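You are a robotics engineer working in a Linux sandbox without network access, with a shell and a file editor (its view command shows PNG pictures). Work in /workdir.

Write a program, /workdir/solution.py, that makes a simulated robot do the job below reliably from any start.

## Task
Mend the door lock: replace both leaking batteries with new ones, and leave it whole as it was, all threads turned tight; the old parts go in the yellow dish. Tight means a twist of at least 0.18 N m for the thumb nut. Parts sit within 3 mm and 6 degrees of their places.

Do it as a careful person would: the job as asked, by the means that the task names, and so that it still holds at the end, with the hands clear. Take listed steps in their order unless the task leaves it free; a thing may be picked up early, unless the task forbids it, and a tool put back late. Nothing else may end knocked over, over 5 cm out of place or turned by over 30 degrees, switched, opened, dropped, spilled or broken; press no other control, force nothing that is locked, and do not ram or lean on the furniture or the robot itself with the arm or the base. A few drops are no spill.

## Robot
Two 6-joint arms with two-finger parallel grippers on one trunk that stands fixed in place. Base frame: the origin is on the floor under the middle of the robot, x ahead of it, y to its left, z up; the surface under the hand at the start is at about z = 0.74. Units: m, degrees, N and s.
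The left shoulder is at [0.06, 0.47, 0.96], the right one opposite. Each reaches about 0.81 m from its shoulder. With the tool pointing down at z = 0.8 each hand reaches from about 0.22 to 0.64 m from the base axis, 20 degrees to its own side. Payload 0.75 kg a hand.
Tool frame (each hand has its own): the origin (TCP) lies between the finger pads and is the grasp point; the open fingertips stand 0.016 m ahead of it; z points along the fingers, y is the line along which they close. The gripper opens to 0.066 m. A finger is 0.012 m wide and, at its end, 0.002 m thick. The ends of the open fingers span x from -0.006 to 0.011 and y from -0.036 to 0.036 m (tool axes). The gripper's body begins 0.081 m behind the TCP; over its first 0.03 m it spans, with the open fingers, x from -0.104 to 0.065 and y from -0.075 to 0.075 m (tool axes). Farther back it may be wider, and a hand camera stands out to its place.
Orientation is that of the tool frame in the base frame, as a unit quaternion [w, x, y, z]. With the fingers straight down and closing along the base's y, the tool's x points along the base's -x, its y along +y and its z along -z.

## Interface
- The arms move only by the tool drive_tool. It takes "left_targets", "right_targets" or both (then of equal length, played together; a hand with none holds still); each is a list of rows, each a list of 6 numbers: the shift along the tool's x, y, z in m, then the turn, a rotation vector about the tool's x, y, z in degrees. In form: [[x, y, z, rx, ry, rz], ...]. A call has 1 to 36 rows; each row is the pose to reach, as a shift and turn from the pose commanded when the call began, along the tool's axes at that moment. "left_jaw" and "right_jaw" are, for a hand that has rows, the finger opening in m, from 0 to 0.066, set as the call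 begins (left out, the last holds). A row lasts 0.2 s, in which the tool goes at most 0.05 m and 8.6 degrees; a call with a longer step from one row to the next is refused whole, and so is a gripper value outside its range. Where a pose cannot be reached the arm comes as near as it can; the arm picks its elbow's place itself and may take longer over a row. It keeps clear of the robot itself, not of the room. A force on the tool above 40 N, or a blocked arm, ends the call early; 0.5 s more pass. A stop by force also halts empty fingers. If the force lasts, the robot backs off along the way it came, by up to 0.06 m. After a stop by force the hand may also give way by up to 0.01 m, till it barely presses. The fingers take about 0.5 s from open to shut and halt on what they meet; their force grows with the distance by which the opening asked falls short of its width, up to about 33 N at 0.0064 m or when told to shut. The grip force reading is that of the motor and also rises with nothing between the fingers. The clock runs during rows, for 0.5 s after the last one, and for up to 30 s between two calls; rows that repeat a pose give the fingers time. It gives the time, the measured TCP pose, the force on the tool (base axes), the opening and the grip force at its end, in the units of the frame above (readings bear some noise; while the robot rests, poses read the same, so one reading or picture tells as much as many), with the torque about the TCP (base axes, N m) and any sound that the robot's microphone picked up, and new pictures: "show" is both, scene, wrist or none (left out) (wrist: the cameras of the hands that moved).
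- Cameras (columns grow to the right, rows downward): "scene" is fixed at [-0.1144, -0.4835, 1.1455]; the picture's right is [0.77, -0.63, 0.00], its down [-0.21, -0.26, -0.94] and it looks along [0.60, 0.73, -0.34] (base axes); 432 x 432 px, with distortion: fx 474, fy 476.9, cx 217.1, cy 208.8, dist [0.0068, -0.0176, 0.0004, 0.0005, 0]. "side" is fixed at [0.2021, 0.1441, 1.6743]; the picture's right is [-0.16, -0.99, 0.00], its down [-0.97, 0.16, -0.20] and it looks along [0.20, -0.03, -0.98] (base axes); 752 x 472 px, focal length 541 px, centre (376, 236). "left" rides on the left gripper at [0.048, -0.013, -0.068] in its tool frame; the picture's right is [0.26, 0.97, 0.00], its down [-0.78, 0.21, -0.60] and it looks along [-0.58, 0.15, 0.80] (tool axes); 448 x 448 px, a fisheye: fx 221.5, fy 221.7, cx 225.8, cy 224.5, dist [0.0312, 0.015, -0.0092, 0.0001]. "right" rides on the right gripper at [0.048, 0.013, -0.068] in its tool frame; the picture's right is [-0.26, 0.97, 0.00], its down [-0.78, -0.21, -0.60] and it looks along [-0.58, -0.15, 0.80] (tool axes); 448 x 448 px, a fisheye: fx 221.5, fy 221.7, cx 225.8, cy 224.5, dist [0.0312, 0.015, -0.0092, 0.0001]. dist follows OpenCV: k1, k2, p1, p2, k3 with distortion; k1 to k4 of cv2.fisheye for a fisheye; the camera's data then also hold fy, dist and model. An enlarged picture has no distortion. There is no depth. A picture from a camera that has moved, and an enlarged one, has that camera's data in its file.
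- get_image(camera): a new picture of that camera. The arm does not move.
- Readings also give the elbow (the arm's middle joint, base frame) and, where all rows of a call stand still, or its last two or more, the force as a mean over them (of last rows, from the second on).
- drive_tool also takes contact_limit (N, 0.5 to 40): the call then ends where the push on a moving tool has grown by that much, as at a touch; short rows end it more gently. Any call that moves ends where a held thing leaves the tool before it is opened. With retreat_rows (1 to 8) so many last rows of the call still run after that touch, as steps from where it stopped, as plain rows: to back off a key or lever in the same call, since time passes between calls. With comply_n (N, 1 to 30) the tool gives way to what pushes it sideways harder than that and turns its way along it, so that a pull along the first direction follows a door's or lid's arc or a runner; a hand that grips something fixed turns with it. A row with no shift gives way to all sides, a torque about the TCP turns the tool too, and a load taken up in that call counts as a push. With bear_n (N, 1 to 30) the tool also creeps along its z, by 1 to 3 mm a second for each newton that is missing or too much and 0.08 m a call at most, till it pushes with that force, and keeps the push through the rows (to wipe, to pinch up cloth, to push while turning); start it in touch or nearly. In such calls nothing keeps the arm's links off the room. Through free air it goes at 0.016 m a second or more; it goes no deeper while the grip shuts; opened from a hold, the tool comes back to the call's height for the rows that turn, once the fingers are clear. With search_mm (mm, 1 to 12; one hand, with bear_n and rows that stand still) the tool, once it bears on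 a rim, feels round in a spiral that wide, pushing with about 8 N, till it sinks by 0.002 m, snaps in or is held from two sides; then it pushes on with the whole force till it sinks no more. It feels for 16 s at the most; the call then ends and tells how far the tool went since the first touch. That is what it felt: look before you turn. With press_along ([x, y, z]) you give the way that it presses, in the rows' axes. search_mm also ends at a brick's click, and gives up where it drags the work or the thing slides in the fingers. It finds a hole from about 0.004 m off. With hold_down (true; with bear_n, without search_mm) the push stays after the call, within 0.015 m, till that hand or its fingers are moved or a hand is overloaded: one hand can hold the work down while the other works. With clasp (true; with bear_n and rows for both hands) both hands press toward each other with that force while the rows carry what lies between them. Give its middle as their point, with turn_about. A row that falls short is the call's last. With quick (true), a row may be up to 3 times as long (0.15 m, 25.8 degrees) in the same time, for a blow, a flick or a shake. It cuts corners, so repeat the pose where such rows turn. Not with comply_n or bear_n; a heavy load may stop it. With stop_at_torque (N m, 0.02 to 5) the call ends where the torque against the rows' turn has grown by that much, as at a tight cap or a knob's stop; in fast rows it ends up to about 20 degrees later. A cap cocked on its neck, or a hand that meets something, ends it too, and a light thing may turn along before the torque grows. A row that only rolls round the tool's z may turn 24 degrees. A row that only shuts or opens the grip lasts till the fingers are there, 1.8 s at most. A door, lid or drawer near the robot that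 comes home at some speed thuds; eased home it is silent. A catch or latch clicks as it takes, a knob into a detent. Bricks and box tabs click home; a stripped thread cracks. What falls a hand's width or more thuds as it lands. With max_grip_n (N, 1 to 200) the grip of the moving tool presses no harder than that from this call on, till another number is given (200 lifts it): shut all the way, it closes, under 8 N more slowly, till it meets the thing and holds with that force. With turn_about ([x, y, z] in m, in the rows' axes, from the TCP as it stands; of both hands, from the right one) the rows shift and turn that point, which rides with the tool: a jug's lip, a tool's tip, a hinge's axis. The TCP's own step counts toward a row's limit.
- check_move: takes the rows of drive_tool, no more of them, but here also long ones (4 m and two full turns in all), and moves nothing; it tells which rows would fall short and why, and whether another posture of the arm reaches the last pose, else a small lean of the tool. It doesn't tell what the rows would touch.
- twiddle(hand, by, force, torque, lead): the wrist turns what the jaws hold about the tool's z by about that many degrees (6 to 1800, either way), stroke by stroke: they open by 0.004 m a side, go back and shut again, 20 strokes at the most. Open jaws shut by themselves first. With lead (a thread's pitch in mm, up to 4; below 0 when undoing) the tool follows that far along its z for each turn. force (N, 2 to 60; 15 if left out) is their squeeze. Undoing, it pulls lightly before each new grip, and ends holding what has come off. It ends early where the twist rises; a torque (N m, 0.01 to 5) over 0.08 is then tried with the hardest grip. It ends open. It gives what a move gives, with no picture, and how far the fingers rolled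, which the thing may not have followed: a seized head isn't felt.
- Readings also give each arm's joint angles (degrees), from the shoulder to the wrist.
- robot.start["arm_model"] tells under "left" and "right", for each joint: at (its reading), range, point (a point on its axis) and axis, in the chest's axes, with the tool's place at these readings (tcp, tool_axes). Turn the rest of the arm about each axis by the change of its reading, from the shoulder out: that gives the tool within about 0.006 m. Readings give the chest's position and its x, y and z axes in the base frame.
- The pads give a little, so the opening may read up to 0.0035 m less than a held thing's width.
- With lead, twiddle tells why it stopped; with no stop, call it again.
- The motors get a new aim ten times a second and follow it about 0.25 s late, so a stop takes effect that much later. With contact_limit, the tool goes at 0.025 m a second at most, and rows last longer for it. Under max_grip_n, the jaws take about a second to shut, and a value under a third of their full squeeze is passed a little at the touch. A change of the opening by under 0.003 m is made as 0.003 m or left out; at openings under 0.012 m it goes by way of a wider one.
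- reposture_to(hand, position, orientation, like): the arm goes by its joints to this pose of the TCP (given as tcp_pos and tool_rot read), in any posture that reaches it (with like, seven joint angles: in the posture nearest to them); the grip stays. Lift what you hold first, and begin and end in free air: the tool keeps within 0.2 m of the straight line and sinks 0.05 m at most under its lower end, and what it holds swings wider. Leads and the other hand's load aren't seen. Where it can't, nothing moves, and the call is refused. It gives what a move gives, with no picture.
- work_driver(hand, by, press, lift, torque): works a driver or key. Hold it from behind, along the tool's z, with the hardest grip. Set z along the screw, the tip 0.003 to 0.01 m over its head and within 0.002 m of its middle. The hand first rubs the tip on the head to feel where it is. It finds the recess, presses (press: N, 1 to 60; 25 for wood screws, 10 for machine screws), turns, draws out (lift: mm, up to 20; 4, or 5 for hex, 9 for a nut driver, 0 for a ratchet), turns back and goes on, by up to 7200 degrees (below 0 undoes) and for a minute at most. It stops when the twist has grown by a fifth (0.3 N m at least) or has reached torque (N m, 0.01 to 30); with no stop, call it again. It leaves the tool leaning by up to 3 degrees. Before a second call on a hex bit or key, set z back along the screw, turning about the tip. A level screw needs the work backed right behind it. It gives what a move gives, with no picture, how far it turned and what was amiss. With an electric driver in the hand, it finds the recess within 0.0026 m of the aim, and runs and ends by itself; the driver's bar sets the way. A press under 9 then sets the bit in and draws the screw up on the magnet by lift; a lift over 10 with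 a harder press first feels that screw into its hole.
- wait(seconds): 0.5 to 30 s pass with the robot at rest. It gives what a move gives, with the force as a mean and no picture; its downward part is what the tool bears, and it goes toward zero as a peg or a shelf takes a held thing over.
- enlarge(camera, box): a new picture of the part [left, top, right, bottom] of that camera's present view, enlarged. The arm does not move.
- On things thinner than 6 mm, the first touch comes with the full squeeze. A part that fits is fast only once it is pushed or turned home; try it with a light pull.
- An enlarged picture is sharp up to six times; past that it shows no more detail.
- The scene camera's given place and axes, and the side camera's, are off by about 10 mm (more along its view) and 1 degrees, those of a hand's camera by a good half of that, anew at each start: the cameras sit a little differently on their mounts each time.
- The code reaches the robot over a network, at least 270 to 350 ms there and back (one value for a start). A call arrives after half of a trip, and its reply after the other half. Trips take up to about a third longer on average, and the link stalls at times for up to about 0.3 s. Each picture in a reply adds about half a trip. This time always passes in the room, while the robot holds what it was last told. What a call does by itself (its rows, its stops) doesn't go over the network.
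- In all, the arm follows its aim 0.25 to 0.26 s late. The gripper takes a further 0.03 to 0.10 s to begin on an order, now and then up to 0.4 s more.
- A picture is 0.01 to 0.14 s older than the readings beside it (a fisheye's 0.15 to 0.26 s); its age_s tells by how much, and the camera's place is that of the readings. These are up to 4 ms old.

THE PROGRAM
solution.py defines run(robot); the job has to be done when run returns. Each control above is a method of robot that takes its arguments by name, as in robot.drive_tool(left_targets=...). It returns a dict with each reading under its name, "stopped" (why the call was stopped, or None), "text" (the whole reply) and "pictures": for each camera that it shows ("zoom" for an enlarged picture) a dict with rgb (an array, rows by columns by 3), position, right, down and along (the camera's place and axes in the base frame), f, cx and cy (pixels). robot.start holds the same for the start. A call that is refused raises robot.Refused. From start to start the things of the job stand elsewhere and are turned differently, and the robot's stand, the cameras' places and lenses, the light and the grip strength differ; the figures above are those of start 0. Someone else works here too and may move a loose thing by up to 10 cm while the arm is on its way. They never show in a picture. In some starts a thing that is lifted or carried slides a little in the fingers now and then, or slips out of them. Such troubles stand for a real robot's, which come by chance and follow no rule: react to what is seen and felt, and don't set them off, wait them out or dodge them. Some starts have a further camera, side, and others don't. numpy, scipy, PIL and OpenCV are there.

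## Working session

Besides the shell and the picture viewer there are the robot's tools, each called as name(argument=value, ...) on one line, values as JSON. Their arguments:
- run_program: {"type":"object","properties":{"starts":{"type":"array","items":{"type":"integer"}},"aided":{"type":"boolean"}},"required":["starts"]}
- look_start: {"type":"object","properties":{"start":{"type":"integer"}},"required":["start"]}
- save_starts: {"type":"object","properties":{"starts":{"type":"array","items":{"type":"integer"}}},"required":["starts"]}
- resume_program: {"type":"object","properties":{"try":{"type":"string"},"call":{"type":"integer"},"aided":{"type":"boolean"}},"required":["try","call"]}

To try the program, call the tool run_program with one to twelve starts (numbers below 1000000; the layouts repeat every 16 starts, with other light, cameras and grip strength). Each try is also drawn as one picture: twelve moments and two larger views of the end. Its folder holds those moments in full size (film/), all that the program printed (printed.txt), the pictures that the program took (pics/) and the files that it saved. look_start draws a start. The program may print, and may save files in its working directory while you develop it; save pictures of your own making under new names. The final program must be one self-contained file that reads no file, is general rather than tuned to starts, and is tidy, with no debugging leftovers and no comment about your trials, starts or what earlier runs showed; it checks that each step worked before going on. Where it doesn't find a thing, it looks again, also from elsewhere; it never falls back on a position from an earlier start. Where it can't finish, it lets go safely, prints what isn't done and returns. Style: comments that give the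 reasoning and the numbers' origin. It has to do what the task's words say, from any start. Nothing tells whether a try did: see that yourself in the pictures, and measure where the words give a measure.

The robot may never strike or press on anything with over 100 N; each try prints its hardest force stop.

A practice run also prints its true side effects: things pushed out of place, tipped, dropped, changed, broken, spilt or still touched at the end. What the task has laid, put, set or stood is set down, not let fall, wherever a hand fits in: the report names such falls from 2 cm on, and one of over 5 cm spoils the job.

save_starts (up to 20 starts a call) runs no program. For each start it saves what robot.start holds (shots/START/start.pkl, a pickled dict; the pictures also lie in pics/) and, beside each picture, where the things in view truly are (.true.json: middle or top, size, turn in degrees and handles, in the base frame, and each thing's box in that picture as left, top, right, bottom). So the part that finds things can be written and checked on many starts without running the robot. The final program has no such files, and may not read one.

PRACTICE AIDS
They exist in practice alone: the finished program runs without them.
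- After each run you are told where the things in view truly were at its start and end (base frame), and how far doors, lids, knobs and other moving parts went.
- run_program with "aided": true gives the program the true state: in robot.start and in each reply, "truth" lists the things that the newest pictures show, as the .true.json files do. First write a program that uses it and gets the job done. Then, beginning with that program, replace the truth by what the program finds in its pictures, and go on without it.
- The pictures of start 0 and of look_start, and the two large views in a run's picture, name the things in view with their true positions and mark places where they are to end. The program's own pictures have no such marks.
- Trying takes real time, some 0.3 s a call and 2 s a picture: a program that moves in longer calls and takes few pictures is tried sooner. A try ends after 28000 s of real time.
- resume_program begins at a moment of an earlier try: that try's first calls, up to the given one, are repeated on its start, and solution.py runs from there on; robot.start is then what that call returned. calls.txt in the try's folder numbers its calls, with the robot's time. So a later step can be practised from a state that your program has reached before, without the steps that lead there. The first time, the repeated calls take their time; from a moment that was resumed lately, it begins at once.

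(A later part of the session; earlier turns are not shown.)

```bash
cd /workdir; cat fin/c_things.py fin/d_scene.py
```

```text
# ---------------------------------------------------------------------------------------------------------------------
# The hand and the things of the job
# ---------------------------------------------------------------------------------------------------------------------

OPEN = 0.066    # the fingers' widest opening
TIP = 0.016     # the fingertips stand this far ahead of the TCP
PAD = 3.2 * MM  # the middle of a finger's pad along the tool's x; at the tip it spans from -1.7 to 8 mm

# The bench's top, the floors of the tray on it and of the dish in the tray, and the top of the lock's plate.
BENCH_Z, TRAY_Z, DISH_Z, PLATE_Z = 0.74, 0.746, 0.75, 0.762

# The lock's frame lies on its plate under the middle of the cover, with x along the plate away from the door lever
# and y toward the plus marks. The two studs rise from pillars, and the two cells lie along y between them.
STUD_X, BAY_X = 0.05, 0.019
PILLAR_TOP, STUD_TOP, COVER_TOP, CELL_SEAT = 0.021, 0.043, 0.034, 0.011
PLATE_CENTRE, PLATE_HALF = np.array([-0.057, 0, -0.008]), np.array([0.135, 0.034, 0.008])
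CELL_RADIUS, NUT_RADIUS = 8.22 * MM, 12.6 * MM


def fingers(width):
    """Both fingers in the tool frame. For each mm back from its tip a finger grows by 0.32 mm toward -x and 0.2 mm
    toward +x, while its inner face runs outward by 0.084 mm and its outer face by 0.437 mm."""
    shape = Shape()
    for s in (-1, 1):
        front, back = np.array([7.95 * MM, s * width / 2, TIP]), np.array([-1.7 * MM, s * width / 2, TIP])
        outer = front + s * 1.9 * MM * Y
        shape.line(front, back, s * Y, -LIGHT, step=0.6 * MM)
        shape.line(back, back + 0.016 * np.array([-0.32, s * 0.084, -1]), X + s * Y, -LIGHT, step=1 * MM)
        shape.line(outer, outer + 0.022 * np.array([0.2, s * 0.437, -1]), -X - s * Y, -LIGHT, step=1 * MM)
        shape.wedge((front, Z), (front, [0, -s, -0.084]), (back, [-1, 0, 0.32]), (outer, [1, 0, 0.2]),
                    (outer, [0, s, 0.437]), (-0.08 * Z, -Z))
    return shape


def finger_points(width):
    """Points on the same wedges, to test for room. From 30 mm above the tips on, where the fingers are no plain
    wedges and the hand's tilt counts for more, they stand ever farther out."""
    d, u, v, s = np.meshgrid(np.r_[0:30:2.5, 30:71:8] * MM, np.linspace(0, 1, 5), (0, 0.5, 1), (-1, 1))
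    spare = 0.25 * (d - 0.03).clip(0)
    points = np.stack([-1.7 * MM - 0.32 * d - spare + u * (9.65 * MM + 0.52 * d + 2 * spare),
                       s * (width / 2 + v * (1.9 * MM + 0.437 * d + spare)), TIP - d], -1)
    return points[(u % 1 == 0) | (v % 1 == 0)]


# The undersides of the gripper's body and of its camera in the tool frame.
BODY = np.vstack([block((0.0845, 0.075, 0), (-0.0195, 0, -0.081), 0.018),
                  block((0.017, 0.03, 0), (0.048, 0, -0.06), 0.018)])
# The robot's own stand reaches to x = 0.17 and z = 0.83, and the robot cuts short any move to within 12 mm of it.
STAND = Shape().box((0, 0, 0), (0.182, 0.8, 0.842))


def lock_shape():
    """The lock without its loose parts. The plate's edge has a 2 mm chamfer; its line runs along the middle of it."""
    shape = Shape().frame(-0.057 * X - 1.1 * MM * Z, 0.136, 0.035, 0.013, LIGHT, 0.7, step=3 * MM, slack=1 * MM)
    shape.box(PLATE_CENTRE, PLATE_HALF)
    shape.post(-0.15, 0, 0, 0.048, 0.014).box((-0.15, 0.048, 0.042), (0.011, 0.056, 0.006))  # the door lever
    for s in (-1, 1):
        plus = np.array([s * 32.5, 20.5, 0]) * MM  # the red mark beside a bay
        for along in (X, -X, Y, -Y):
            for across in (np.cross(along, Z), np.cross(Z, along)):
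                shape.line(plus + (1.6 * along + across) * MM, plus + (4.5 * along + across) * MM, -across, RED)
        shape.post(s * STUD_X, 0, 0, PILLAR_TOP, 5.9 * MM, -LIGHT)
        shape.post(s * STUD_X, 0, PILLAR_TOP, STUD_TOP - 1.5 * MM, 2.5 * MM, ANY)
        shape.ring((s * STUD_X, 0, STUD_TOP), 1.45 * MM)  # the stud's tapered tip
        shape.box((s * BAY_X, 0, 1.2 * MM), (6.4 * MM, 0.017, 1.2 * MM), -LIGHT)  # the bay's bed
        for end in (-1, 1):
            shape.box((s * BAY_X, end * 0.0192, 0.009), (0.006, 0.002, 0.009))  # its contacts
            for side in (-1, 1):
                clip = s * BAY_X + side * 10.4 * MM, end * 0.012, 6.5 * MM
                shape.box(clip, (1.3 * MM, 2.8 * MM, 6.5 * MM), -LIGHT)
    return shape


def cell_shape(sleeve):
    """A cell along x, with the red band of its plus end toward +x. A stained sleeve (ANY) may be as warm in colour
    as the band, so there the outline runs the whole length and the band's border is an edge of its own."""
    stained, band, end = not sleeve.any(), 7.4 * MM, 14.6 * MM
    upright = Shape().post(0, 0, -16.2 * MM, end if stained else band, CELL_RADIUS, sleeve, 2)
    upright.post(0, 0, band, end, CELL_RADIUS, RED, 2)
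    if stained:
        upright.ring(band * Z, CELL_RADIUS, RED, 2).rows[-1][:, INWARD] = Z
    return Shape().add(upright, pose(rot([0, 90, 0])))


def nut_shape():
    """The top's rim, with slack for its flutes, and the hole."""
    shape = Shape().post(0, 0, -7 * MM, 6.3 * MM, NUT_RADIUS)
    return shape.ring(6.4 * MM * Z, NUT_RADIUS, WARM, 1.5, 0.35 * MM).ring(6.6 * MM * Z, 3 * MM, -WARM, 1, 0.25 * MM)


def cover_shape():
    """Black on a dark tray shows its outline poorly, so the two holes weigh more."""
    shape = Shape().frame(0.017 * Z, 0.066, 0.029, 1.5 * MM).box((0, 0, 0), (0.066, 0.029, 0.017))
    for s in (1, -1):
        shape.ring((s * STUD_X, 0, 0.017), 3.5 * MM, -LIGHT, 3.5)
    return shape


def strap_shape():
    shape = Shape().box((0, 0, 0), (0.058, 0.008, 4.5 * MM), ORANGE)
    for s in (1, -1):
        shape.ring((s * STUD_X, 0, 4.5 * MM), 3.6 * MM, -LIGHT, 0.5)
    return shape


def rest_shape():
    """The white rest that fresh cells may lie on: a foot, and a block round its cradles."""
    shape = Shape().box(-4.5 * MM * Z, (0.04, 0.024, 3 * MM), LIGHT)
    return shape.box(3 * MM * Z, (0.033, 0.015, 4.5 * MM))


def leaflet_shape():
    """The leaflet leans back from its foot along x at the far side of the tray; all behind it is kept out of."""
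    return Shape().wedge((0 * Z, [0, -1, 0.73]), (0.22 * X, X), (-0.22 * X, -X), (0.2 * Y, Y), (0 * Z, -Z))


# half: the half sizes, the last one being the origin's height when the thing lies on a floor
# yaws: the range of headings that look different from above
# face, patches: the height over the origin, and the rectangles, of the colours that it is found by
# bite: how far below its middle the fingertips go in a grip
# crisp: the part of its edges that stands out at best
Kind = namedtuple("Kind", "name shape half yaws face patches bite crisp", defaults=(None,) * 5 + (1.0,))
Patch = namedtuple("Patch", "colour x y half_x half_y")

LOCK = Kind("lock", lock_shape(), (0.07, 0.034, PLATE_Z - TRAY_Z), (0, 180), 0.048,
            [Patch("yellow", x, 0, 0.011, 0.011) for x in (-STUD_X, STUD_X)])
NUT = Kind("thumb nut", nut_shape(), (NUT_RADIUS, NUT_RADIUS, 0.007), (0, 1), 0.003,
           [Patch("yellow", 0, 0, 0.012, 0.012)], 5 * MM)
COVER = Kind("cover", cover_shape(), (0.066, 0.029, 0.017), (0, 180), 0.005,
             [Patch("dark", 0, 0, 0.068, 0.031)], 2 * MM, 0.75)
STRAP = Kind("strap", strap_shape(), (0.058, 0.008, 4.5 * MM), (0, 180), 0.002,
             [Patch("orange", 0, 0, 0.058, 0.008)], 3.3 * MM)
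FRESH = Kind("fresh cell", cell_shape(BLUE), (0.017, CELL_RADIUS, CELL_RADIUS), (0, 360), 0,
             [Patch("blue", -0.004, 0, 0.012, 0.008), Patch("red", 0.011, 0, 0.003, 0.007)], 6 * MM)
LEAKING = Kind("leaking cell", cell_shape(ANY), FRESH.half, (0, 360), 0,
               [Patch("brown", -0.004, 0, 0.012, 0.008), Patch("red", 0.011, 0, 0.003, 0.007)], 6 * MM)
REST = Kind("cell rest", rest_shape(), (0.04, 0.024, 7.5 * MM), (0, 180), -0.002, [Patch("white", 0, 0, 0.04, 0.024)])
LEAFLET = Kind("leaflet", leaflet_shape(), (0.21, 0, 0), (-120, -60), 0, [Patch("white", 0, 0.01, 0.23, 0.01)])
CELLS = FRESH, LEAKING


def basin_kind(name, half, wall, tone, colour, face):
    return Kind(name, Shape().basin(half, wall, tone), half, (0, 180), face, [Patch(colour, 0, 0, *half[:2])])


DISH = basin_kind("yellow dish", (0.06, 0.045, 0.0125), 3 * MM, WARM, "yellow", 0.005)
TRAY = basin_kind("tray", (0.29, 0.15, 0.007), 6 * MM, GREY, "not green", 0.007)
TUB = basin_kind("green tub", (0.06, 0.04, 0.01), 3 * MM, -LIGHT, "deep green", 0.005)


def hull(kind):
    """Points on the outside of a loose part."""
    turns = range(0, 360, 30)
    if kind in CELLS:
        return np.vstack([block((0.016, 0, 0), CELL_RADIUS * Z, 0.012) @ rot([a, 0, 0]).T for a in turns])
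    if kind is NUT:
        return np.vstack([block((0, 0, kind.half[2]), NUT_RADIUS * X) @ rot([0, 0, a]).T for a in turns])
    return block(kind.half, step=0.012)


# ---------------------------------------------------------------------------------------------------------------------
# Finding things by their colours
# ---------------------------------------------------------------------------------------------------------------------

BENCH_LOW, BENCH_HIGH = np.array([0.17, -0.46]), np.array([0.72, 0.60])  # all of the bench that the arms reach


def colour_mask(rgb, seen, colour):
    """Hues go by ratios of the channels, so the light's strength drops out, with limits wide enough for a colour
    cast. White and dark go by the brightness of the pale green bench in the same picture."""
    r, g, b = np.moveaxis(rgb + 5.0, -1, 0)
    light = r + g + b
    green = (g * g > 1.16 * r * b) & (r < 1.15 * g)
    bench = np.median(light[green & seen]) if (green & seen).any() else light.max()
    grey = ~green & (b > 0.6 * r) & (b < 1.4 * r)
    return {"blue": (b > 1.6 * r) & (b > 1.2 * g),
            "red": (r > 1.65 * g) & (b > 0.65 * g),
            "orange": (r > 1.55 * g) & (b < 0.65 * g),
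            "yellow": (r > 1.1 * g) & (r < 1.6 * g) & (b < 0.55 * g),
            "brown": (r > 1.1 * g) & (r < 1.65 * g) & (b > 0.42 * g) & (b < 0.85 * g),
            "deep green": (g > 1.25 * r) & (g > 1.25 * b),
            "not green": ~green,
            "white": grey & (light > bench),
            "dark": grey & (light < 0.47 * bench)}[colour]


def colour_search(shots, kind, floor, least):
    """The places where a thing of this kind may lie on a floor of this height, the likeliest first.

    The pictures are laid onto the level of its coloured face, where its patches have their true sizes. A patch scores
    the part of it that has its colour, less the part of a border round it that has it too."""
    size = min(min(p.half_x, p.half_y) for p in kind.patches)
    step, border = np.clip(size / 8, 2 * MM, 4 * MM), np.clip(size / 4, 5 * MM, 0.02)
    xs, ys = (np.arange(a, b, step) for a, b in zip(BENCH_LOW, BENCH_HIGH))
    points = np.stack(np.broadcast_arrays(xs[:, None], ys, floor + kind.half[2] + kind.face), -1)
    looks = [shot.colours(points) for shot in shots]
    times = sum(seen for _, seen in looks)
    maps = {p.colour: np.dstack([sum(colour_mask(rgb, seen, p.colour) & seen for rgb, seen in looks) / times.clip(1),
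                                 times.clip(0, 1)]).astype(np.float32) for p in kind.patches}
    lead = kind.patches[0]
    anchors = points[cv2.blur(maps[lead.colour][..., 0], (5, 5)) > 0.3]  # where the first patch's middle may be
    anchors = anchors[np.random.default_rng(0).permutation(len(anchors))[:3000]]
    if not len(anchors):
        return []

    def share(turn, colour, x, y, half_x, half_y, least_seen):
        u, v = np.meshgrid(*(np.linspace(-0.9, 0.9, int(np.clip(h / step, 3, 10))) * h for h in (half_x, half_y)))
        grid = apply(turn, np.c_[u.ravel() + x - lead.x, v.ravel() + y - lead.y, 0 * u.ravel()])
        cells = ((anchors[:, None, :2] + grid[:, :2] - BENCH_LOW) / step)[..., ::-1].astype(np.float32)
        hit, seen = cv2.remap(maps[colour], cells, None, cv2.INTER_LINEAR).mean(1).T
        return hit / np.maximum(seen, least_seen)

    def score(turn):
        fits = []
        for colour, x, y, a, b in kind.patches:
            sides = [(x - a - border, y, border / 2, b), (x + a + border, y, border / 2, b),
                     (x, y - b - border, a, border / 2), (x, y + b + border, a, border / 2)]
            # The leaflet's patch is the strip along its foot, which has no border at the back.
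            spill = np.array([share(turn, colour, *side, 0.3) for side in sides[:3 if kind is LEAFLET else 4]])
            fits.append(share(turn, colour, x, y, a, b, 0.7) - (spill.max(0) + spill.mean(0)) / 2)
        return (np.min(fits, axis=0) + np.mean(fits, axis=0)) / 2

    # From one heading to the next, the thing's ends move by less than the border.
    turns = [spin(yaw) for yaw in np.arange(*kind.yaws, np.degrees(border / max(kind.half)) * 0.8)]
    scores = np.array([score(turn) for turn in turns])
    best, way, places = scores.max(0), scores.argmax(0), []
    while best.max() > least:
        i = best.argmax()
        places.append(shift(*anchors[i]) @ turns[way[i]] @ shift(-lead.x, -lead.y, -kind.face))
        # The next place lies at least 0.8 widths away, which a twin that touches this one still does.
        best[norm(anchors - anchors[i], axis=1) < 1.6 * (kind.half[1] or kind.half[0])] = 0
    return places


# ---------------------------------------------------------------------------------------------------------------------
# What is known of the scene
# ---------------------------------------------------------------------------------------------------------------------

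def spread(xy, z, tilt, yaw):
    """The standard deviations of a place, given in mm and degrees."""
    return np.array([xy * MM, xy * MM, z * MM, tilt, tilt, yaw])


class Thing:
    """A thing, and its place (None while unknown) in the frame of its holder: an Arm, another Thing, or the base."""

    def __init__(self, kind):
        self.kind, self.place, self.holder = kind, None, None

    @property
    def known(self):
        return self.place is not None and (not isinstance(self.holder, Thing) or self.holder.known)

    @property
    def world(self):
        if isinstance(self.holder, Arm):
            return self.holder.tool @ self.place
        return self.place if self.holder is None else self.holder.world @ self.place

    @property
    def centre(self):
        return self.world[:3, 3]

    def covers(self, point):
        return self.known and (np.abs(apply(inv(self.world), point)[:2]) < self.kind.half[:2]).all()

    def extent(self, margin):
        return apply(self.world, block(np.array(self.kind.half) + margin))


class Shot:
    """A hand camera's picture with the readings that it was taken at, so that it gains from later calibration."""

    def __init__(self, arm, view):
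        self.arm, self.view, self.q, self.width = arm, view, arm.q, arm.width

    @property
    def camera(self):
        return self.arm.tool_at(self.q) @ self.arm.mount

    def colours(self, points):
        """The colours at points of the base frame, and which of them are well seen: not behind the fingers, and from
        over 37 degrees above the level, as at a flatter slant tall things smear over their neighbours."""
        mount, camera = self.arm.mount, self.camera
        P = apply(inv(camera), points)
        hidden = fingers(self.width).hides(apply(mount, P).reshape(-1, 3), mount[:3, 3], 2 * MM).reshape(P.shape[:-1])
        steep = unit(camera[:3, 3] - points)[..., 2] > 0.6
        return self.view.sample(self.view.project(P)), self.view.shows(P) & steep & ~hidden


class Scene:
    """One Kalman filter over each arm's joint offsets and camera mount (12 numbers) and each thing's place (6).

    The fixed cameras are left out: they are a centimetre off, and not always both there."""

    def __init__(self, robot):
        self.robot = robot
        self.arms = Arm(robot, "left"), Arm(robot, "right")
        self.slots, self.P, self.last_look = {}, np.zeros((0, 0)), {}
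        self.missing = []  # things that have to be looked for before the work goes on
        for arm in self.arms:
            self.uncalibrate(arm)

    def uncalibrate(self, arm):
        """The hands lie 2 to 6 degrees but only millimetres off, which puts most of it in the wrist. A hand's camera
        sits a good half of 10 mm and of 1 degree off, and more along its view."""
        arm.offsets, arm.mount = np.zeros(6), MOUNTS[arm.side]
        self.reset(arm, np.r_[1.0, 1.0, 1.0, 2.5, 2.5, 2.5, spread(5, 10, 0.5, 0.5)])

    @property
    def things(self):
        return [key for key in self.slots if isinstance(key, Thing) and key.known]

    def reset(self, key, doubt):
        """Forget all about an arm or a thing but its value, which has this doubt."""
        if key not in self.slots:
            self.slots[key] = len(self.P) + np.arange(len(doubt))
            self.P = block_diag(self.P, np.eye(len(doubt)))
        self.P[self.slots[key]] = self.P[:, self.slots[key]] = 0
        self.loosen(key, doubt)

    def loosen(self, key, doubt):
        """Add doubt; that of a thing is given along its holder's axes."""
        i, root = self.slots[key][:len(doubt)], np.diag(doubt)
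        if isinstance(key, Thing):
            root = np.kron(np.eye(2), key.place[:3, :3].T) @ root
        self.P[np.ix_(i, i)] += root @ root.T

    def put(self, thing, place, doubt, holder=None):
        thing.place, thing.holder = place, holder
        self.reset(thing, doubt)

    @staticmethod
    def relative(arm, thing, x):
        """The thing's place in the camera's frame, after changes x of joint offsets, mount and place."""
        base = np.eye(4) if thing.holder is arm else inv(arm.tool_at(arm.q + x[:6])) @ thing.world @ inv(thing.place)
        return inv(nudge(arm.mount, x[6:12])) @ base @ nudge(thing.place, x[12:])

    def shapes(self, arm, thing):
        """The thing's shape with the parts on it, and in the camera's frame all else that may hide it. Of the parts,
        only the nuts lend their edges, as only they are centred by their studs."""
        own, others = Shape().add(thing.kind.shape), Shape()
        if thing.kind.name != "fingers":
            others.add(fingers(arm.width), inv(arm.mount), False)
        for other in self.things:
            if other.holder is thing:
                own.add(other.kind.shape, other.place, other.kind is NUT and other not in self.missing)
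            elif other is not thing:
                others.add(other.kind.shape, inv(arm.camera) @ other.world, False)
        return own, others

    def match(self, shot, thing):
        """Fit the thing within what the filter expects. Gives the fit, its surprise, the surprise's expected
        covariance, and the gain that turns a surprise into changes of the state."""
        arm = shot.arm
        guess = self.relative(arm, thing, np.zeros(18))
        H = np.array([gap(guess, self.relative(arm, thing, 1e-5 * e)) / 1e-5 for e in np.eye(18)]).T
        i = np.r_[self.slots[arm], self.slots[thing]]
        # What no state explains: the readings' rounding, which does not enter for a thing in the hand.
        scatter = spread(0.03, 0.03, 0.03, 0.03) if thing.holder is arm else spread(0.15, 0.3, 0.15, 0.07)
        S = H @ self.P[np.ix_(i, i)] @ H.T + np.diag(scatter ** 2)
        found = search(shot.view, *self.shapes(arm, thing), guess, S)
        found = found._replace(share=found.share / thing.kind.crisp)
        return found, gap(guess, found.place), S, self.P[:, i] @ H.T @ inv(S)

    def measure(self, shot, thing, least=0.5):
        """Take in a fit of the thing, if it has this share and lies within eight deviations. Tells whether it did."""
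        found, surprise, S, gain = self.match(shot, thing)
        if found.share < least or surprise @ np.linalg.solve(S, surprise) > 60:
            return False
        # The fit has already weighed the picture against S, so its surprise is taken over whole.
        x = gain @ surprise
        self.P -= gain @ (S - inv(inv(S) + found.information)) @ gain.T
        self.P = (self.P + self.P.T) / 2
        for key, i in self.slots.items():
            if isinstance(key, Arm):
                key.offsets, key.mount = key.offsets + x[i[:6]], nudge(key.mount, x[i[6:]])
            elif key.place is not None:
                key.place = nudge(key.place, x[i])
        return True

    def track(self, shot, thing, doubts, least=0.5):
        """Measure a thing that may have moved, with the smallest of these doubts that finds it."""
        known = self.P.copy()
        for doubt in doubts:
            self.loosen(thing, doubt)
            if self.measure(shot, thing, least):
                return True
        self.P = known
        return False

    def probe(self, shot, thing, doubt):
        """The fit and its surprise under more doubt, without taking them in: the way to check a step."""
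        known = self.P.copy()
        self.loosen(thing, doubt)
        found, surprise, *_ = self.match(shot, thing)
        self.P = known
        return found, surprise

    def identify(self, shot, thing, places, doubt, holder=None, least=0.5):
        """Put the thing at the one of these places where it fits best; if it fits at none, it is unknown."""
        def share(place):
            self.put(thing, place, doubt, holder)
            return self.match(shot, thing)[0].share

        self.put(thing, max(places, key=share) if len(places) > 1 else places[0], doubt, holder)
        if not self.measure(shot, thing, least):
            thing.place = None
        return thing.place is not None

    def picture(self, arm, points=None):
        """A picture from the arm's camera, enlarged round these points if any are given."""
        # The arm's errors change with its posture, so they grow doubtful with the way since the last look.
        moved = norm(arm.q[:3] - self.last_look.get(arm, arm.q)[:3])
        self.loosen(arm, np.array([1, 1, 1, 3, 3, 3]) * (0.005 + 0.002 * moved))
        self.last_look[arm] = arm.q
        if points is None:
            return Shot(arm, View(self.robot.get_image(camera=arm.side)["pictures"][arm.side]))
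        lens = View(self.robot.start["pictures"][arm.side])
        pixels = lens.project(apply(inv(arm.camera), points))
        # A box of under 80 px would be enlarged past the sharp six times, and one of over 270 px gains too little.
        half = np.clip(np.ptp(pixels, axis=0).max() / 2, 40, 135)
        middle = np.clip((pixels.min(0) + pixels.max(0)) / 2, half, lens.size - 1 - half)
        box = [int(v) for v in np.r_[middle - half, middle + half]]
        return Shot(arm, View(self.robot.enlarge(camera=arm.side, box=box)["pictures"]["zoom"]))

    def find_mount(self, arm):
        """Place the camera against the fingertips: roughly in the plain picture, where its errors come to few pixels,
        then in two enlarged ones. The known openings give the scale."""
        for opening, enlarged in ((OPEN, False), (0.05, True), (0.02, True)):
            arm.jaws(opening)
            tips = Thing(Kind("fingers", fingers(arm.width)))
            around = apply(arm.tool, block((0.017, opening / 2 + 0.02, 0), (PAD, 0, TIP)))
            shot = self.picture(arm, around if enlarged else None)
            seen = self.identify(shot, tips, [np.eye(4)], spread(0.05, 0.05, 0.05, 0.05), arm, 0.7)
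            tips.place = None
            if not seen:
                self.uncalibrate(arm)  # the fault may lie with an earlier picture
                return False
        return True
```

```bash
cd /workdir; cat fin/e_hands.py
```

```text
# ---------------------------------------------------------------------------------------------------------------------
# Taking, carrying and setting down
# ---------------------------------------------------------------------------------------------------------------------

# A grip from above is turned about the vertical from closing across the thing, pitched about the closing line, and
# slanted about the thing's long axis. The last two reach into corners and to the far side.
Grip = namedtuple("Grip", "arm turn pitch slant", defaults=(0, 0, 0))
Spot = namedtuple("Spot", "point yaw lean")

HOVER = 0.045                # from this far back the camera sees a thing between the fingers, which still clear it
WIDE, NARROW = 0.011, 0.003  # how much wider than a thing the fingers go down round it, and for the last millimetres

# How a load may slide between two looks: along the pads and round the closing line, hardly across them.
SLIDE = np.array([1.2 * MM, 0.15 * MM, 1.0 * MM, 0.4, 3.0, 0.4])
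# How a thing may move on its floor between two looks: left alone, nudged, or pushed.
DRIFTS = np.array([spread(0.4, 0.05, 0.03, 0.3), spread(4, 0.3, 0.2, 4), spread(12, 0.5, 0.3, 10)])


def grip_width(kind, grip):
    return 2 * kind.half[0 if grip.turn % 180 else 1]


def opening_round(width, spare=WIDE):
    return min(OPEN, width + spare)


class Hands(Scene):
    """Moves among the known things. Grips and spots are chosen by cost, where 1 is about as bad as 10 degrees of
    lean, or as a millimetre too little room at the fingertips."""

    def __init__(self, robot):
        super().__init__(robot)
        self.lock, self.tray, self.dish = Thing(LOCK), Thing(TRAY), Thing(DISH)
        self.failed_grips = []

    def load(self, arm):
        return next((thing for thing in self.things if thing.holder is arm), None)

    def other(self, arm):
        return self.arms[arm is self.arms[0]]

    def obstacles(self, but=None):
        shape = Shape().add(STAND)
        for thing in self.things:
            if thing is not but and not isinstance(thing.holder, Arm):
                shape.add(thing.kind.shape, thing.world, False)
        return Obstacles(shape)

    def floor(self, point):
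        for basin, height in ((self.dish, DISH_Z), (self.tray, TRAY_Z)):
            if basin.covers(point):
                return height
        return BENCH_Z

    @staticmethod
    def crowding(arm, obstacles, T, opening):
        """The cost of working at T. The fingertips want 3 mm of room; the body, which a few degrees of tilt move
        farther, 12 mm; and the joints 6 degrees to their limits."""
        body = apply(T, BODY)
        body = min(obstacles.clearance(body).min(), body[:, 2].min() - TRAY_Z) / MM
        leeway = arm.leeway(T) if body > 2 else 0
        if leeway < 2 or not arm.reaches(T @ shift(z=-HOVER)):
            return np.inf
        tips = obstacles.clearance(apply(T, finger_points(opening))).min() / MM
        return max(0, 3 - tips) + 6 * (tips < 0.3) + 0.4 * max(0, 12 - body) + max(0, 6 - leeway)

    def travel(self, arm, T, jaw=None):
        """Go to T, rising over all that is in the way. A load is carried low, so that it has not far to fall."""
        load, obstacles = self.load(arm), self.obstacles()
        jaw, margin = (None, 0.012) if load else (jaw, 0.025)
        points = np.vstack([finger_points(max(arm.width, jaw or 0))[::3], BODY])
        if load:
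            points = np.vstack([points, apply(load.place, hull(load.kind))])

        def lift_at(q):
            here = apply(arm.tool_at(q), points)
            for lift in np.arange(0, 0.12, 0.005):
                if min(obstacles.clearance(here + lift * Z).min(), here[:, 2].min() + lift - TRAY_Z) >= margin:
                    return lift
            return 0.12

        path = [arm.q] + arm.line(T, 0.025)
        lifts = maximum_filter1d([0.0] + [lift_at(q) for q in path[1:-1]] + [0.0], 3)  # rise early and sink late
        raised = [arm.chain.solve(shift(z=lift) @ arm.chain.forward(q)[0], q) for q, lift in zip(path, lifts)]
        self.check(arm, arm.follow([q for q in raised if q is not None] + path[-1:], jaw))

    def stow(self, arm):
        """Bring a hand high up before its own shoulder, out of the other's way."""
        T = shift(0.30, arm.shoulder[1], 1.0) @ DOWN
        if norm(arm.tool[:3, 3] - T[:3, 3]) > 0.03:
            self.travel(arm, T)

    def lose(self, thing):
        self.put(thing, thing.world, spread(20, 20, 20, 20))
        self.missing.append(thing)

    def check(self, arm, arrived=True):
        """Make sure that the arm has arrived and still has its load; the thinnest part is 16 mm wide."""
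        load = self.load(arm)
        if load and (arm.width < 6 * MM or "left the tool" in (arm.reply["stopped"] or "")):
            self.lose(load)
            raise Setback("the %s slipped out of the fingers" % load.kind.name)
        if not arrived:
            raise Setback("the %s arm was %s" % (arm.side, arm.reply["stopped"]))

    def go(self, arm, T, step=0.01):
        self.check(arm, arm.move(T, step))

    def lifts(self, arm):
        """Whether the load comes up. The soft arm gives 2.5 N for each mm that it is held back, so 14 mm pull with
        35 N at most. Friction alone may swallow such a lift, hence three tries."""
        start = arm.tool
        for _ in range(3):
            self.go(arm, shift(z=0.014) @ start, 0.003)
            if arm.tool[2, 3] - start[2, 3] > 7 * MM:
                return True
        return False

    def see(self, shot, thing):
        if not self.track(shot, thing, DRIFTS * (0.3 if thing.holder else 1)):
            self.missing.append(thing)
            raise Setback("the %s is not where it was" % thing.kind.name)

    def see_load(self, arm):
        """Measure how the load sits in the fingers. Tells whether it was seen."""
        load = self.load(arm)
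        self.check(arm)
        shot = self.picture(arm, load.extent(0.012))
        # Along the line of sight a fit is weak and errs the same way each time, so looks taken in one after another
        # would walk the load off its place. It is left where it is unless the picture objects by three deviations.
        found, surprise = self.probe(shot, load, SLIDE)
        if found.share > 0.7 and surprise @ found.information @ surprise < 9:
            return True
        seen = self.track(shot, load, (SLIDE, 4 * SLIDE), 0.55)
        if load.kind in CELLS:
            load.place = level(load.place, -Z)
        return seen

    def grip_pose(self, kind, place, grip, spare=WIDE):
        """The tool's pose for a grip, and by how much the floor keeps its fingers from the full bite. A thing is
        taken on the middle of the pads; a nut on the tool's axis, which it is turned about."""
        centre, body = place[:3, 3], level(place) if kind in CELLS else place
        closing = body[:3, :3] @ rot([grip.slant, 0, 0]) @ rot([0, 0, grip.turn]) @ Y
        down = unit(closing[2] * closing - Z)
        T = pose(np.c_[np.cross(closing, down), closing, down] @ rot([0, grip.pitch, 0]), centre)
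        T = T @ shift(0 if kind is NUT else -PAD, 0, kind.bite - TIP)
        tips = apply(T, finger_points(opening_round(grip_width(kind, grip), spare)))
        floor = min(self.floor(centre), centre[2] - kind.half[2]) - 0.7 * MM  # the tips may brush it
        short = max(0, floor - tips[:, 2].min()) / -T[2, 2]
        return T @ shift(z=-short), short

    def choose_grip(self, thing, detour):
        """The best grip of either arm. detour(arm, held) is what it costs later to hold the thing so in that hand."""
        kind, obstacles, mounted = thing.kind, self.obstacles(thing), thing.holder is self.lock
        loose_cell = kind in CELLS and not mounted
        turns = range(0, 360, 30) if kind is NUT else (0, 90, 180, 270) if loose_cell else (0, 180)
        pitches = [0] if mounted else range(-45, 46, 5)
        slants = [0] if mounted or kind is NUT else range(-40, 41, 5) if loose_cell else range(-15, 16, 5)

        def possible(grip):
            """A cell taken by its ends cannot be slanted. An upright hand reaches 0.62 m, and lean adds to it."""
            reach = 0.62 + 0.0035 * np.hypot(grip.pitch, grip.slant)
            return not (grip.slant and grip.turn % 180) and grip.arm.distance(thing.centre) < reach

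        def cost(grip):
            """Plain grips come first, and one that has failed makes way for another. A slant does not matter to a
            round cell, but it tips a part with flat sides."""
            awkward = abs(grip.slant) / 12 + 2 * (grip.turn % 180 > 0) if loose_cell else abs(grip.slant) / 2
            return abs(grip.pitch) / 10 + awkward + 3 * self.failed_grips.count((thing, grip.arm, grip.turn % 180))

        def surcharge(grip):
            T, short = self.grip_pose(kind, thing.world, grip)[0], self.grip_pose(kind, thing.world, grip, NARROW)[1]
            if short > kind.bite - 1.2 * MM:  # the tips have to get past the middle, or a round thing squirts out
                return np.inf
            crowding = self.crowding(grip.arm, obstacles, T, opening_round(grip_width(kind, grip)))
            if crowding == np.inf:
                return crowding
            wrist = abs(grip.arm.joints_for(T)[5])
            return crowding + 0.8 * short / MM + wrist / 400 + detour(grip.arm, inv(T) @ thing.world)

        grips = filter(possible, map(Grip._make, product(self.arms, turns, pitches, slants)))
        best = cheapest([(cost(grip), grip) for grip in grips], surcharge)
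        if best is None:
            raise Trouble("the %s lies where no hand can take it" % kind.name)
        return best

    def fail_grip(self, thing, grip, words):
        self.failed_grips.append((thing, grip.arm, grip.turn % 180))
        raise Setback(words % thing.kind.name)

    def reach_for(self, thing, grip):
        """From the hover, line up just over the thing and bring the open fingers down round it."""
        arm, width = grip.arm, grip_width(thing.kind, grip)
        T, deeper = (self.grip_pose(thing.kind, thing.world, grip, spare)[0] for spare in (WIDE, NARROW))
        arm.move(T @ shift(z=-0.02), 0.012, jaw=opening_round(width))
        arm.settle(T @ shift(z=-0.02), 0.7 * MM)
        if not arm.lower(T):
            self.fail_grip(thing, grip, "the fingers did not get round the %s")
        if T[2, 3] - deeper[2, 3] > 1 * MM:
            # The lower finger of a slanted hand meets the floor early; nearly shut, it lets the hand go deeper.
            arm.jaws(opening_round(width, NARROW))
            arm.lower(deeper)
        elif thing.holder is self.lock and thing.kind in CELLS:
            arm.trim(T, 0.6 * MM)  # a clipped cell cannot come to the fingers, so off centre they would drag the lock

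    def shut_on(self, thing, grip):
        """Shut with the full force. The pads give, so the opening reads about a millimetre under the width."""
        grip.arm.jaws(0)
        if abs(grip.arm.width + 1 * MM - grip_width(thing.kind, grip)) > 3.5 * MM:
            self.fail_grip(thing, grip, "the fingers did not close on the %s")

    def hold(self, thing, grip):
        """Make the thing the hand's load. The pads have centred it and turned it square to themselves."""
        held = inv(grip.arm.tool) @ thing.world
        axis = held[:3, 2 if thing.kind is NUT else 0]
        square = axis * ([0, 1, 0] if thing.kind in CELLS and grip.turn % 180 else [1, 0, 1])
        held = pose(turn_onto(axis, square) @ held[:3, :3], held[:3, 3] * [1, 0, 1])
        self.put(thing, held if thing.kind is NUT else level(held, -Z), SLIDE / 2, grip.arm)

    def withdraw(self, arm):
        """Open just enough to be clear, and go back along the fingers."""
        arm.jaws(opening_round(arm.width + 1 * MM))
        self.go(arm, arm.tool @ shift(z=-HOVER), 0.012)

    def resting_pose(self, arm, spot):
        """The tool's pose at which the load, or a finger that sticks out under it, touches the floor at the spot."""
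        thing = self.load(arm)
        T = arm.lean(spot.point, spot.lean) @ shift(*spot.point) @ spin(spot.yaw) @ inv(thing.place)
        lowest = apply(T, np.vstack([apply(thing.place, hull(thing.kind)), finger_points(arm.width)]))[:, 2].min()
        return shift(z=self.floor(spot.point) - lowest) @ T

    def choose_spot(self, arm, points, costs, yaws, leans, room, taker=None, limit=np.inf):
        """The best spot for the arm's load among floor points with these costs, or None. The load needs this much
        room all round and likes twice as much; a taker is the arm that has to be able to pick it up there."""
        thing, obstacles = self.load(arm), self.obstacles()
        kind, now = thing.kind, heading(thing.world[:2, 0])
        outline = np.unique((hull(kind) * [1, 1, 0]).round(3), axis=0)
        outline = np.vstack([outline + 4 * MM * Z, outline + 0.058 * Z])  # on the floor, and level with the door lever
        usable = (obstacles.clearance(points + 4 * MM * Z) > room + kind.half[1]) & (arm.distance(points) < 0.7)

        def surcharge(spot):
            place = shift(*spot.point) @ spin(spot.yaw)
            free = obstacles.clearance(apply(place, outline)).min()
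            if free < room:
                return np.inf
            cost = self.crowding(arm, obstacles, self.resting_pose(arm, spot), opening_round(arm.width))
            if taker and cost < np.inf:
                grips = [self.grip_pose(kind, shift(z=kind.half[2]) @ place, Grip(taker, turn))[0] for turn in (0, 180)]
                opening = opening_round(2 * kind.half[1] + 6 * MM)  # a cell may roll a few millimetres
                cost += min(4, *(self.crowding(taker, obstacles, T, opening) for T in grips))
            return cost + 0.1 * max(0, 2 * room - free) / MM

        options = [(cost + abs(wrap(yaw - now)) / 180 + lean / 10, Spot(point, yaw, lean))
                   for point, cost in zip(points[usable], costs[usable]) for yaw in yaws for lean in leans]
        return cheapest(options, surcharge, limit)

    def set_down(self, arm, spot, basin=None):
        """Set the load down on the floor, let go and see where it has come to lie."""
        thing = self.load(arm)
        self.travel(arm, shift(z=0.035 if basin else 0.02) @ self.resting_pose(arm, spot))  # the dish is 21 mm deep
        self.see_load(arm)
        if basin:
            before = basin.place
            self.see(self.picture(arm, basin.extent(0.01)), basin)
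            spot = spot._replace(point=apply(basin.place @ inv(before), spot.point))
        T = self.resting_pose(arm, spot)
        self.go(arm, shift(z=0.012) @ T)
        arm.lower(shift(z=-0.5 * MM) @ T)
        self.check(arm)
        lying = shift(*thing.centre[:2], self.floor(spot.point) + thing.kind.half[2])
        self.put(thing, lying @ spin(heading(thing.world[:2, 0])), spread(2, 1, 0.5, 4))
        self.failed_grips.clear()  # they failed where it lay before
        self.withdraw(arm)
        self.see(self.picture(arm, thing.extent(0.025)), thing)
```

```bash
cd /workdir; sed -n 1,300p fin/f_job.py
```

```text
# ---------------------------------------------------------------------------------------------------------------------
# The job
# ---------------------------------------------------------------------------------------------------------------------

# Where to look from: arm, TCP, lean. From this height the five views overlap and take in all the bench in reach.
OUTLOOKS = [(0, (0.36, 0.06, 1.0), 0), (0, (0.38, 0.28, 1.0), 0), (0, (0.50, 0.14, 1.0), 15),
            (1, (0.36, -0.14, 1.0), 0), (1, (0.50, -0.08, 1.0), 15)]

STROKE = 160                  # a stroke runs between -160 and 160, short of the wrist's 180 degrees
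RISE = MM * 2 * STROKE / 360  # what a nut rises in a stroke, at a pitch of 1 mm
THREAD = 5.3 * MM             # how far over its seat a nut leaves the thread

# Twists in N m. A nut that runs free reads under SNUG. The task asks for 0.18, and the wrist's friction makes the
# reading up to 0.08 too high, so TIGHT is asked of one reading, and STEADY of a mean of several.
SNUG, TIGHT, STEADY = 0.13, 0.27, 0.24

# How a part goes on, in heights over its seat.
# clear: where it passes over the studs
# entry: where it first meets them, or the clips
# rest: where it comes to lie (a nut on top of its thread)
# press: how far under that it is aimed, for 2.5 N a mm; a cell has to be pressed into its clips
# slack: how far over rest it still counts as home, within the task's 3 mm
# aside: for a part that hides the lock from the camera, the hand's shift (x, y toward the camera) that shows it
Way = namedtuple("Way", "clear entry rest press slack aside", defaults=(None,))
WAYS = {NUT.name: Way(0.009, 0.009, THREAD, 3 * MM, 1.7 * MM, (-0.02, 0)),
        COVER.name: Way(STUD_TOP, 0.012, 0, 3 * MM, 2 * MM, (0, -0.085)),
        STRAP.name: Way(0.022, 0.022, 0, 3 * MM, 2 * MM),
        FRESH.name: Way(0.036, 0.018, 0, 7 * MM, 2.4 * MM)}


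class Job(Hands):
    """The steps of the repair. Each begins from wherever its part is now, so after a setback it is simply run again."""

    def __init__(self, robot):
        super().__init__(robot)
        self.leaflet, self.rest, self.tub = Thing(LEAFLET), Thing(REST), Thing(TUB)
        self.cover, self.strap = Thing(COVER), Thing(STRAP)
        self.nuts, self.old, self.new = ([Thing(kind), Thing(kind)] for kind in (NUT, LEAKING, FRESH))
        self.started = None  # the nut that has been started on its thread
        self.seats = {self.cover: shift(z=COVER_TOP / 2), self.strap: shift(z=PILLAR_TOP + 4.5 * MM)}
        for side, nut, old, new in zip((1, -1), self.nuts, self.old, self.new):
            self.seats[nut] = shift(side * STUD_X, 0, COVER_TOP + 7 * MM)
            self.seats[old] = self.seats[new] = shift(-side * BAY_X, 0, CELL_SEAT) @ spin(90)  # red end to the plus

    def nearest_arm(self, thing):
        return min(self.arms, key=lambda arm: arm.distance(thing.centre))

    @property
    def worker(self):
        """The arm that works on the lock. The other one only fetches and takes away what this one cannot reach."""
        return self.nearest_arm(self.lock)

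    def seat(self, part, height=0.0):
        """Note the part as sitting on the lock, with the play in mm and degrees that its holes or clips leave it."""
        play = 0.1 if part.kind is NUT else 0.6
        self.put(part, shift(z=height) @ self.seats[part], spread(play, 0.2, 0.2, play), self.lock)

    def off_seat(self, part, place):
        """How a place lies from the part's seat: the distance sideways, and the height."""
        x, y, z = apply(inv(self.lock.place @ self.seats[part]), place[:3, 3])
        return np.hypot(x, y), z

    def height(self, part):
        return self.off_seat(part, part.world)[1]

    def over_lock(self, point):
        if not self.lock.known:
            return False
        return (np.abs(apply(inv(self.lock.place), point) - PLATE_CENTRE)[:2] < PLATE_HALF[:2] + 0.012).all()

    # Finding ---------------------------------------------------------------------------------------------------------

    def outlook(self, side, point, lean, enlarged=None):
        arm, point = self.arms[side], np.array(point)
        self.stow(self.other(arm))
        self.travel(arm, arm.lean(point, lean) @ shift(*point) @ DOWN, OPEN)
        return self.picture(arm, enlarged)

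    def taken(self, shot, thing, point):
        """Whether what shows there is the thing's twin. No two of them come within 14 mm, middle to middle. One
        picture tells distance poorly, so a twin anywhere along the line of sight counts too."""
        sight = unit(point - shot.camera[:3, 3])
        twins = np.array([other.centre - point for other in self.things
                          if other is not thing and other.kind.half == thing.kind.half]).reshape(-1, 3)
        return ((norm(twins, axis=1) < 0.014) | (norm(np.cross(twins, sight), axis=1) < CELL_RADIUS)).any()

    def candidates(self, shots, thing, least, floor):
        """Where the thing's colours show, but not in the leaflet's drawings, nor at the lock's height beside it."""
        drawings = Shape()
        if self.leaflet.known and thing is not self.leaflet:
            drawings.add(LEAFLET.shape, self.leaflet.place)
        for place in colour_search(shots, thing.kind, floor, least):
            point = place[:3, 3]
            drawn = drawings.hides(point[None], shots[-1].camera[:3, 3], -0.01)[0]
            if not drawn and not self.taken(shots[-1], thing, point) and (floor <= TRAY_Z or self.over_lock(point)):
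                yield place

    def confirm(self, shot, thing, place):
        """Check a candidate by its edges. Colours give a place to about a centimetre, and a part that has fallen may
        lie askew on something. The leaflet is only to be kept clear of, so its colour is enough."""
        if thing is self.leaflet:
            self.put(thing, place, spread(10, 1, 0.1, 2))
            return True
        if thing is self.lock:  # its two nuts do not tell which end is which
            return self.identify(shot, thing, [place, place @ spin(180)], spread(8, 0.7, 0.1, 3))
        if thing not in self.seats:
            return self.identify(shot, thing, [place], spread(10, 0.7, 0.1, 3 if thing is self.tray else 5))
        raised = place[2, 3] - thing.kind.half[2] > DISH_Z
        found = self.identify(shot, thing, [place], spread(8, 12 if raised else 4, 8, 12), least=0.6)
        if found and self.taken(shot, thing, thing.centre):
            thing.place = None
        return thing.known

    def survey(self):
        """Calibrate both cameras and look over the bench. Seeing the same things from several postures also gives
        the joint offsets. What is not found is searched for again before the first part is touched."""
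        for arm in self.arms:
            arm.wake()
            if not self.find_mount(arm):
                self.stow(arm)  # for another background
                raise Setback("the %s hand's camera does not show its fingers" % arm.side)
        for part in (*self.nuts, self.cover, self.strap, *self.old):
            self.seat(part)
        # The least score of each thing's colours: small things blur more, and so score less.
        wanted = [(self.tray, 0.75), (self.leaflet, 0.6), (self.lock, 0.55), (self.dish, 0.7),
                  (self.rest, 0.75), (self.tub, 0.7), (self.new[0], 0.45), (self.new[1], 0.45)]
        shots = []
        for outlook in OUTLOOKS:
            shots.append(self.outlook(*outlook))
            for thing, least in wanted:
                if not thing.known or thing is self.leaflet:  # each picture may show more of the leaflet's ends
                    self.discover(shots, thing, least)
                else:
                    self.measure(shots[-1], thing)
        self.missing = [thing for thing in (self.tray, self.lock, self.dish, *self.new) if not thing.known]

    def discover(self, shots, thing, least):
        """Tray and leaflet are too large for one picture; any other thing has to lie wholly in the last one."""
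        shot, large = shots[-1], thing in (self.tray, self.leaflet)
        floor = BENCH_Z if large or thing is self.tub else TRAY_Z
        for place in self.candidates(shots if large else [shot], thing, least, floor):
            in_view = large or shot.colours(block(thing.kind.half[0] * (X + Y), place[:3, 3]))[1].all()
            if in_view and self.confirm(shot, thing, place):
                return

    def outlooks_over(self, thing):
        """Outlooks on a thing's last place: from above, then lower from either side."""
        arm = self.nearest_arm(thing)
        out = arm.outward(thing.centre)
        points = [thing.centre * [1, 1, 0] - back * out + aside * np.cross(Z, out) + height * Z
                  for back, aside, height in ((0.06, 0, 0.97), (0.03, 0.07, 0.92), (0.03, -0.07, 0.92))]
        return [(self.arms.index(arm), point, 15) for point in points
                if arm.reaches(arm.lean(point, 15) @ shift(*point) @ DOWN)]

    def find(self, thing):
        """Look for a thing that has been moved or dropped: round its last place, then over the whole bench."""
        last, near = (thing.world, self.outlooks_over(thing)) if thing.known else (None, [])
        thing.place = thing.holder = None
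        for i, outlook in enumerate(near + OUTLOOKS):
            shot = self.outlook(*outlook)
            if (i < len(near) and self.found_on_seat(shot.arm, thing, last) or self.found_by_colour(shot, thing, last)
                    or i < len(near) and self.found_by_outline(shot, thing, last)):
                if thing in (self.cover, self.strap) and last is not None and thing.world[:3, 0] @ last[:3, 0] < 0:
                    thing.place = thing.place @ spin(180)  # both ends look alike, so the smaller turn is the likelier
                return
        raise Trouble("the %s is nowhere to be seen" % thing.kind.name)

    def found_on_seat(self, arm, thing, last):
        """A part that was lost over its seat has most likely stayed there, perhaps some millimetres high."""
        if thing not in self.seats or not self.lock.known or self.off_seat(thing, last)[0] > 0.01:
            return False
        shot = self.picture(arm, self.lock.extent(0.015))
        self.track(shot, self.lock, DRIFTS)
        return self.identify(shot, thing, [self.seats[thing]], spread(0.5, 3, 1, 1), self.lock, 0.6)

    def found_by_colour(self, shot, thing, last):
        """A part may lie in the tray, on the plate or on the cover; the floor nearest to its last height is searched
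        first. Faint candidates too get a close look."""
        floors = [TRAY_Z] + ([PLATE_Z, PLATE_Z + COVER_TOP] if thing in self.seats else [])
        height = TRAY_Z if last is None else last[2, 3] - thing.kind.half[2]
        for floor in sorted(floors, key=lambda z: abs(z - height)):
            for place in self.candidates([shot], thing, 0.3, floor):
                around = apply(place, block(np.array(thing.kind.half) + 0.03))
                if self.confirm(self.picture(shot.arm, around) if thing in self.seats else shot, thing, place):
                    return True
        return False

    def found_by_outline(self, shot, thing, last):
        """The bare lock and the black cover have little colour. Their outlines are tried at the last place, and then
        on a grid that, with the doubt round each point, covers the 10 cm by which someone may move a thing."""
        if thing not in (self.lock, self.cover):
            return False
        lying = shift(*last[:2, 3], TRAY_Z + thing.kind.half[2]) @ spin(heading(last[:2, 0]))
        around = [shift(*step) @ lying for step in block((0.09, 0.09, 0), step=0.031)]
        doubt = spread(12, 0.7, 0.1, 10) if thing is self.lock else spread(12, 8, 6, 10)
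        return (self.identify(shot, thing, [lying], doubt, least=0.75)
                or self.identify(shot, thing, around, doubt, least=0.6))

    def look_at_lock(self, arm):
        """The lock lies loose and creeps as it is worked on, so it is measured before every touch."""
        shot = self.picture(arm, self.lock.extent(0.015))
        self.see(shot, self.lock)
        return shot

    # Taking off ------------------------------------------------------------------------------------------------------

    def fetch(self, thing, detour):
        """Bring the open fingers round a thing and give the grip. A loose thing is seen twice on the way down, first
        with its neighbours, whose known places correct the arm's offsets in this posture."""
        mounted = thing.holder is self.lock
        for back in ((HOVER,) if mounted else (0.08, HOVER)):
            grip = self.choose_grip(thing, detour)
            arm = grip.arm
            self.stow(self.other(arm))
            hover = self.grip_pose(thing.kind, thing.world, grip)[0] @ shift(z=-back)
            self.travel(arm, hover, OPEN if thing is self.cover else 0.05)
            if mounted:
                shot = self.look_at_lock(arm)
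            else:
                shot = self.picture(arm, thing.extent(0.06 if back > HOVER else 0.02))
            for neighbour in (self.tray, self.rest, self.dish):
                if neighbour.known and back > HOVER:
                    self.track(shot, neighbour, DRIFTS[:2], 0.6)
            if not self.track(shot, thing, DRIFTS * (0.3 if mounted else 1)):
                self.missing.append(thing)
                self.fail_grip(thing, grip, "there is no sign of the %s")
        if mounted and thing.kind in CELLS:
            self.seat(thing)  # the fingers have to go between the clips, also if the cell lies askew in them
        self.reach_for(thing, grip)
        return grip

    def regrip(self, nut, grip, wrist, along_pad=0.0):
        """Let go of a nut on its stud, roll the wrist back to this angle, see how high the nut is, and take it again.
        The hand is centred anew each time, as off the axis a stroke would drag the lock round."""
        arm = grip.arm
        arm.jaws(opening_round(2 * NUT_RADIUS))
        arm.roll(wrist)
        shot = self.picture(arm, self.lock.extent(0.015))
        found = self.track(shot, self.lock, DRIFTS)
        self.loosen(nut, spread(0, 0.5, 0, 0))
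        if not (found and self.track(shot, nut, 0.3 * DRIFTS)):
            self.missing += [self.lock, nut]
            raise Setback("the thumb nut is not to be seen on its stud")
        upright = turn_onto(arm.tool[:3, 2], -Z) @ arm.tool[:3, :3]
        arm.settle(pose(upright, self.grip_pose(NUT, nut.world, grip)[0][:3, 3]) @ shift(-along_pad), 0.8 * MM)
        self.shut_on(nut, grip)

    @staticmethod
    def turn(arm, wrist, **options):
        """Turn a gripped nut; a growing wrist angle undoes it. Tells whether it went all the way."""
        free = arm.roll(wrist, **options)
        if arm.width < NUT_RADIUS:
            raise Setback("the fingers have come off the thumb nut")
        return free

    def unscrew(self, nut, grip):
        """As many strokes as the thread needs and about one to spare, on which the nut only rides on its stud. A tight
        nut is broken loose slowly. After that, a twist of 0.2 N m means that it has jammed, and is not forced."""
        arm = grip.arm
        for _ in range(max(2, int((THREAD - self.height(nut)) / RISE + 1.6))):
            self.regrip(nut, grip, -STROKE)
            if self.height(nut) < 0.5 * MM:
                self.turn(arm, 24 - STROKE, rate=3)
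            self.turn(arm, STROKE, stop_at_torque=0.2)
            nut.place = shift(z=np.clip(THREAD - self.height(nut), 0, RISE)) @ nut.place

    def unclip(self, cell):
        """Pulled straight up, a clipped cell would lift the lock. So it is rocked under a pull of some 12 N, with one
        end holding the lock down while the other comes up, until the clips pop. The hand leans toward its shoulder."""
        arm, body, obstacles = cell.holder, level(cell.world), self.obstacles(cell)
        way, start = -np.sign(body[:3, 0] @ arm.outward(cell.centre)), arm.tool
        for degrees, lift in ((8, 5), (20, 9), (10, 9), (0, 9), (20, 10), (0, 10)):
            T = shift(z=lift * MM) @ body @ pose(rot([0, way * degrees, 0])) @ inv(body) @ start
            if self.crowding(arm, obstacles, T, arm.width) < np.inf:
                self.check(arm, arm.move(T, 0.002, free=False))
                if "pop" in arm.reply["text"]:
                    return

    def comes_free(self, part):
        """Whether the part comes up and the lock stays behind. The cover hides the lock, but it only lies on it."""
        arm = part.holder
        if not self.lifts(arm):
            return False
        if part is self.cover:
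            return True
        self.go(arm, shift(z=0.008) @ arm.tool, 0.003)
        lock, moved = self.probe(self.picture(arm, self.lock.extent(0.015)), self.lock, spread(2, 2, 0.2, 1))
        return not lock.count or lock.share > 0.45 and moved[2] < 5 * MM

    def prefer_worker(self, arm, held):
        return 3 * (arm is not self.worker)

    def take_off(self, part):
        """Take a part off the lock and straight up, until it is clear of the studs."""
        grip = self.fetch(part, self.prefer_worker)
        arm = grip.arm
        if part.kind is NUT:
            self.unscrew(part, grip)
        else:
            self.shut_on(part, grip)
```

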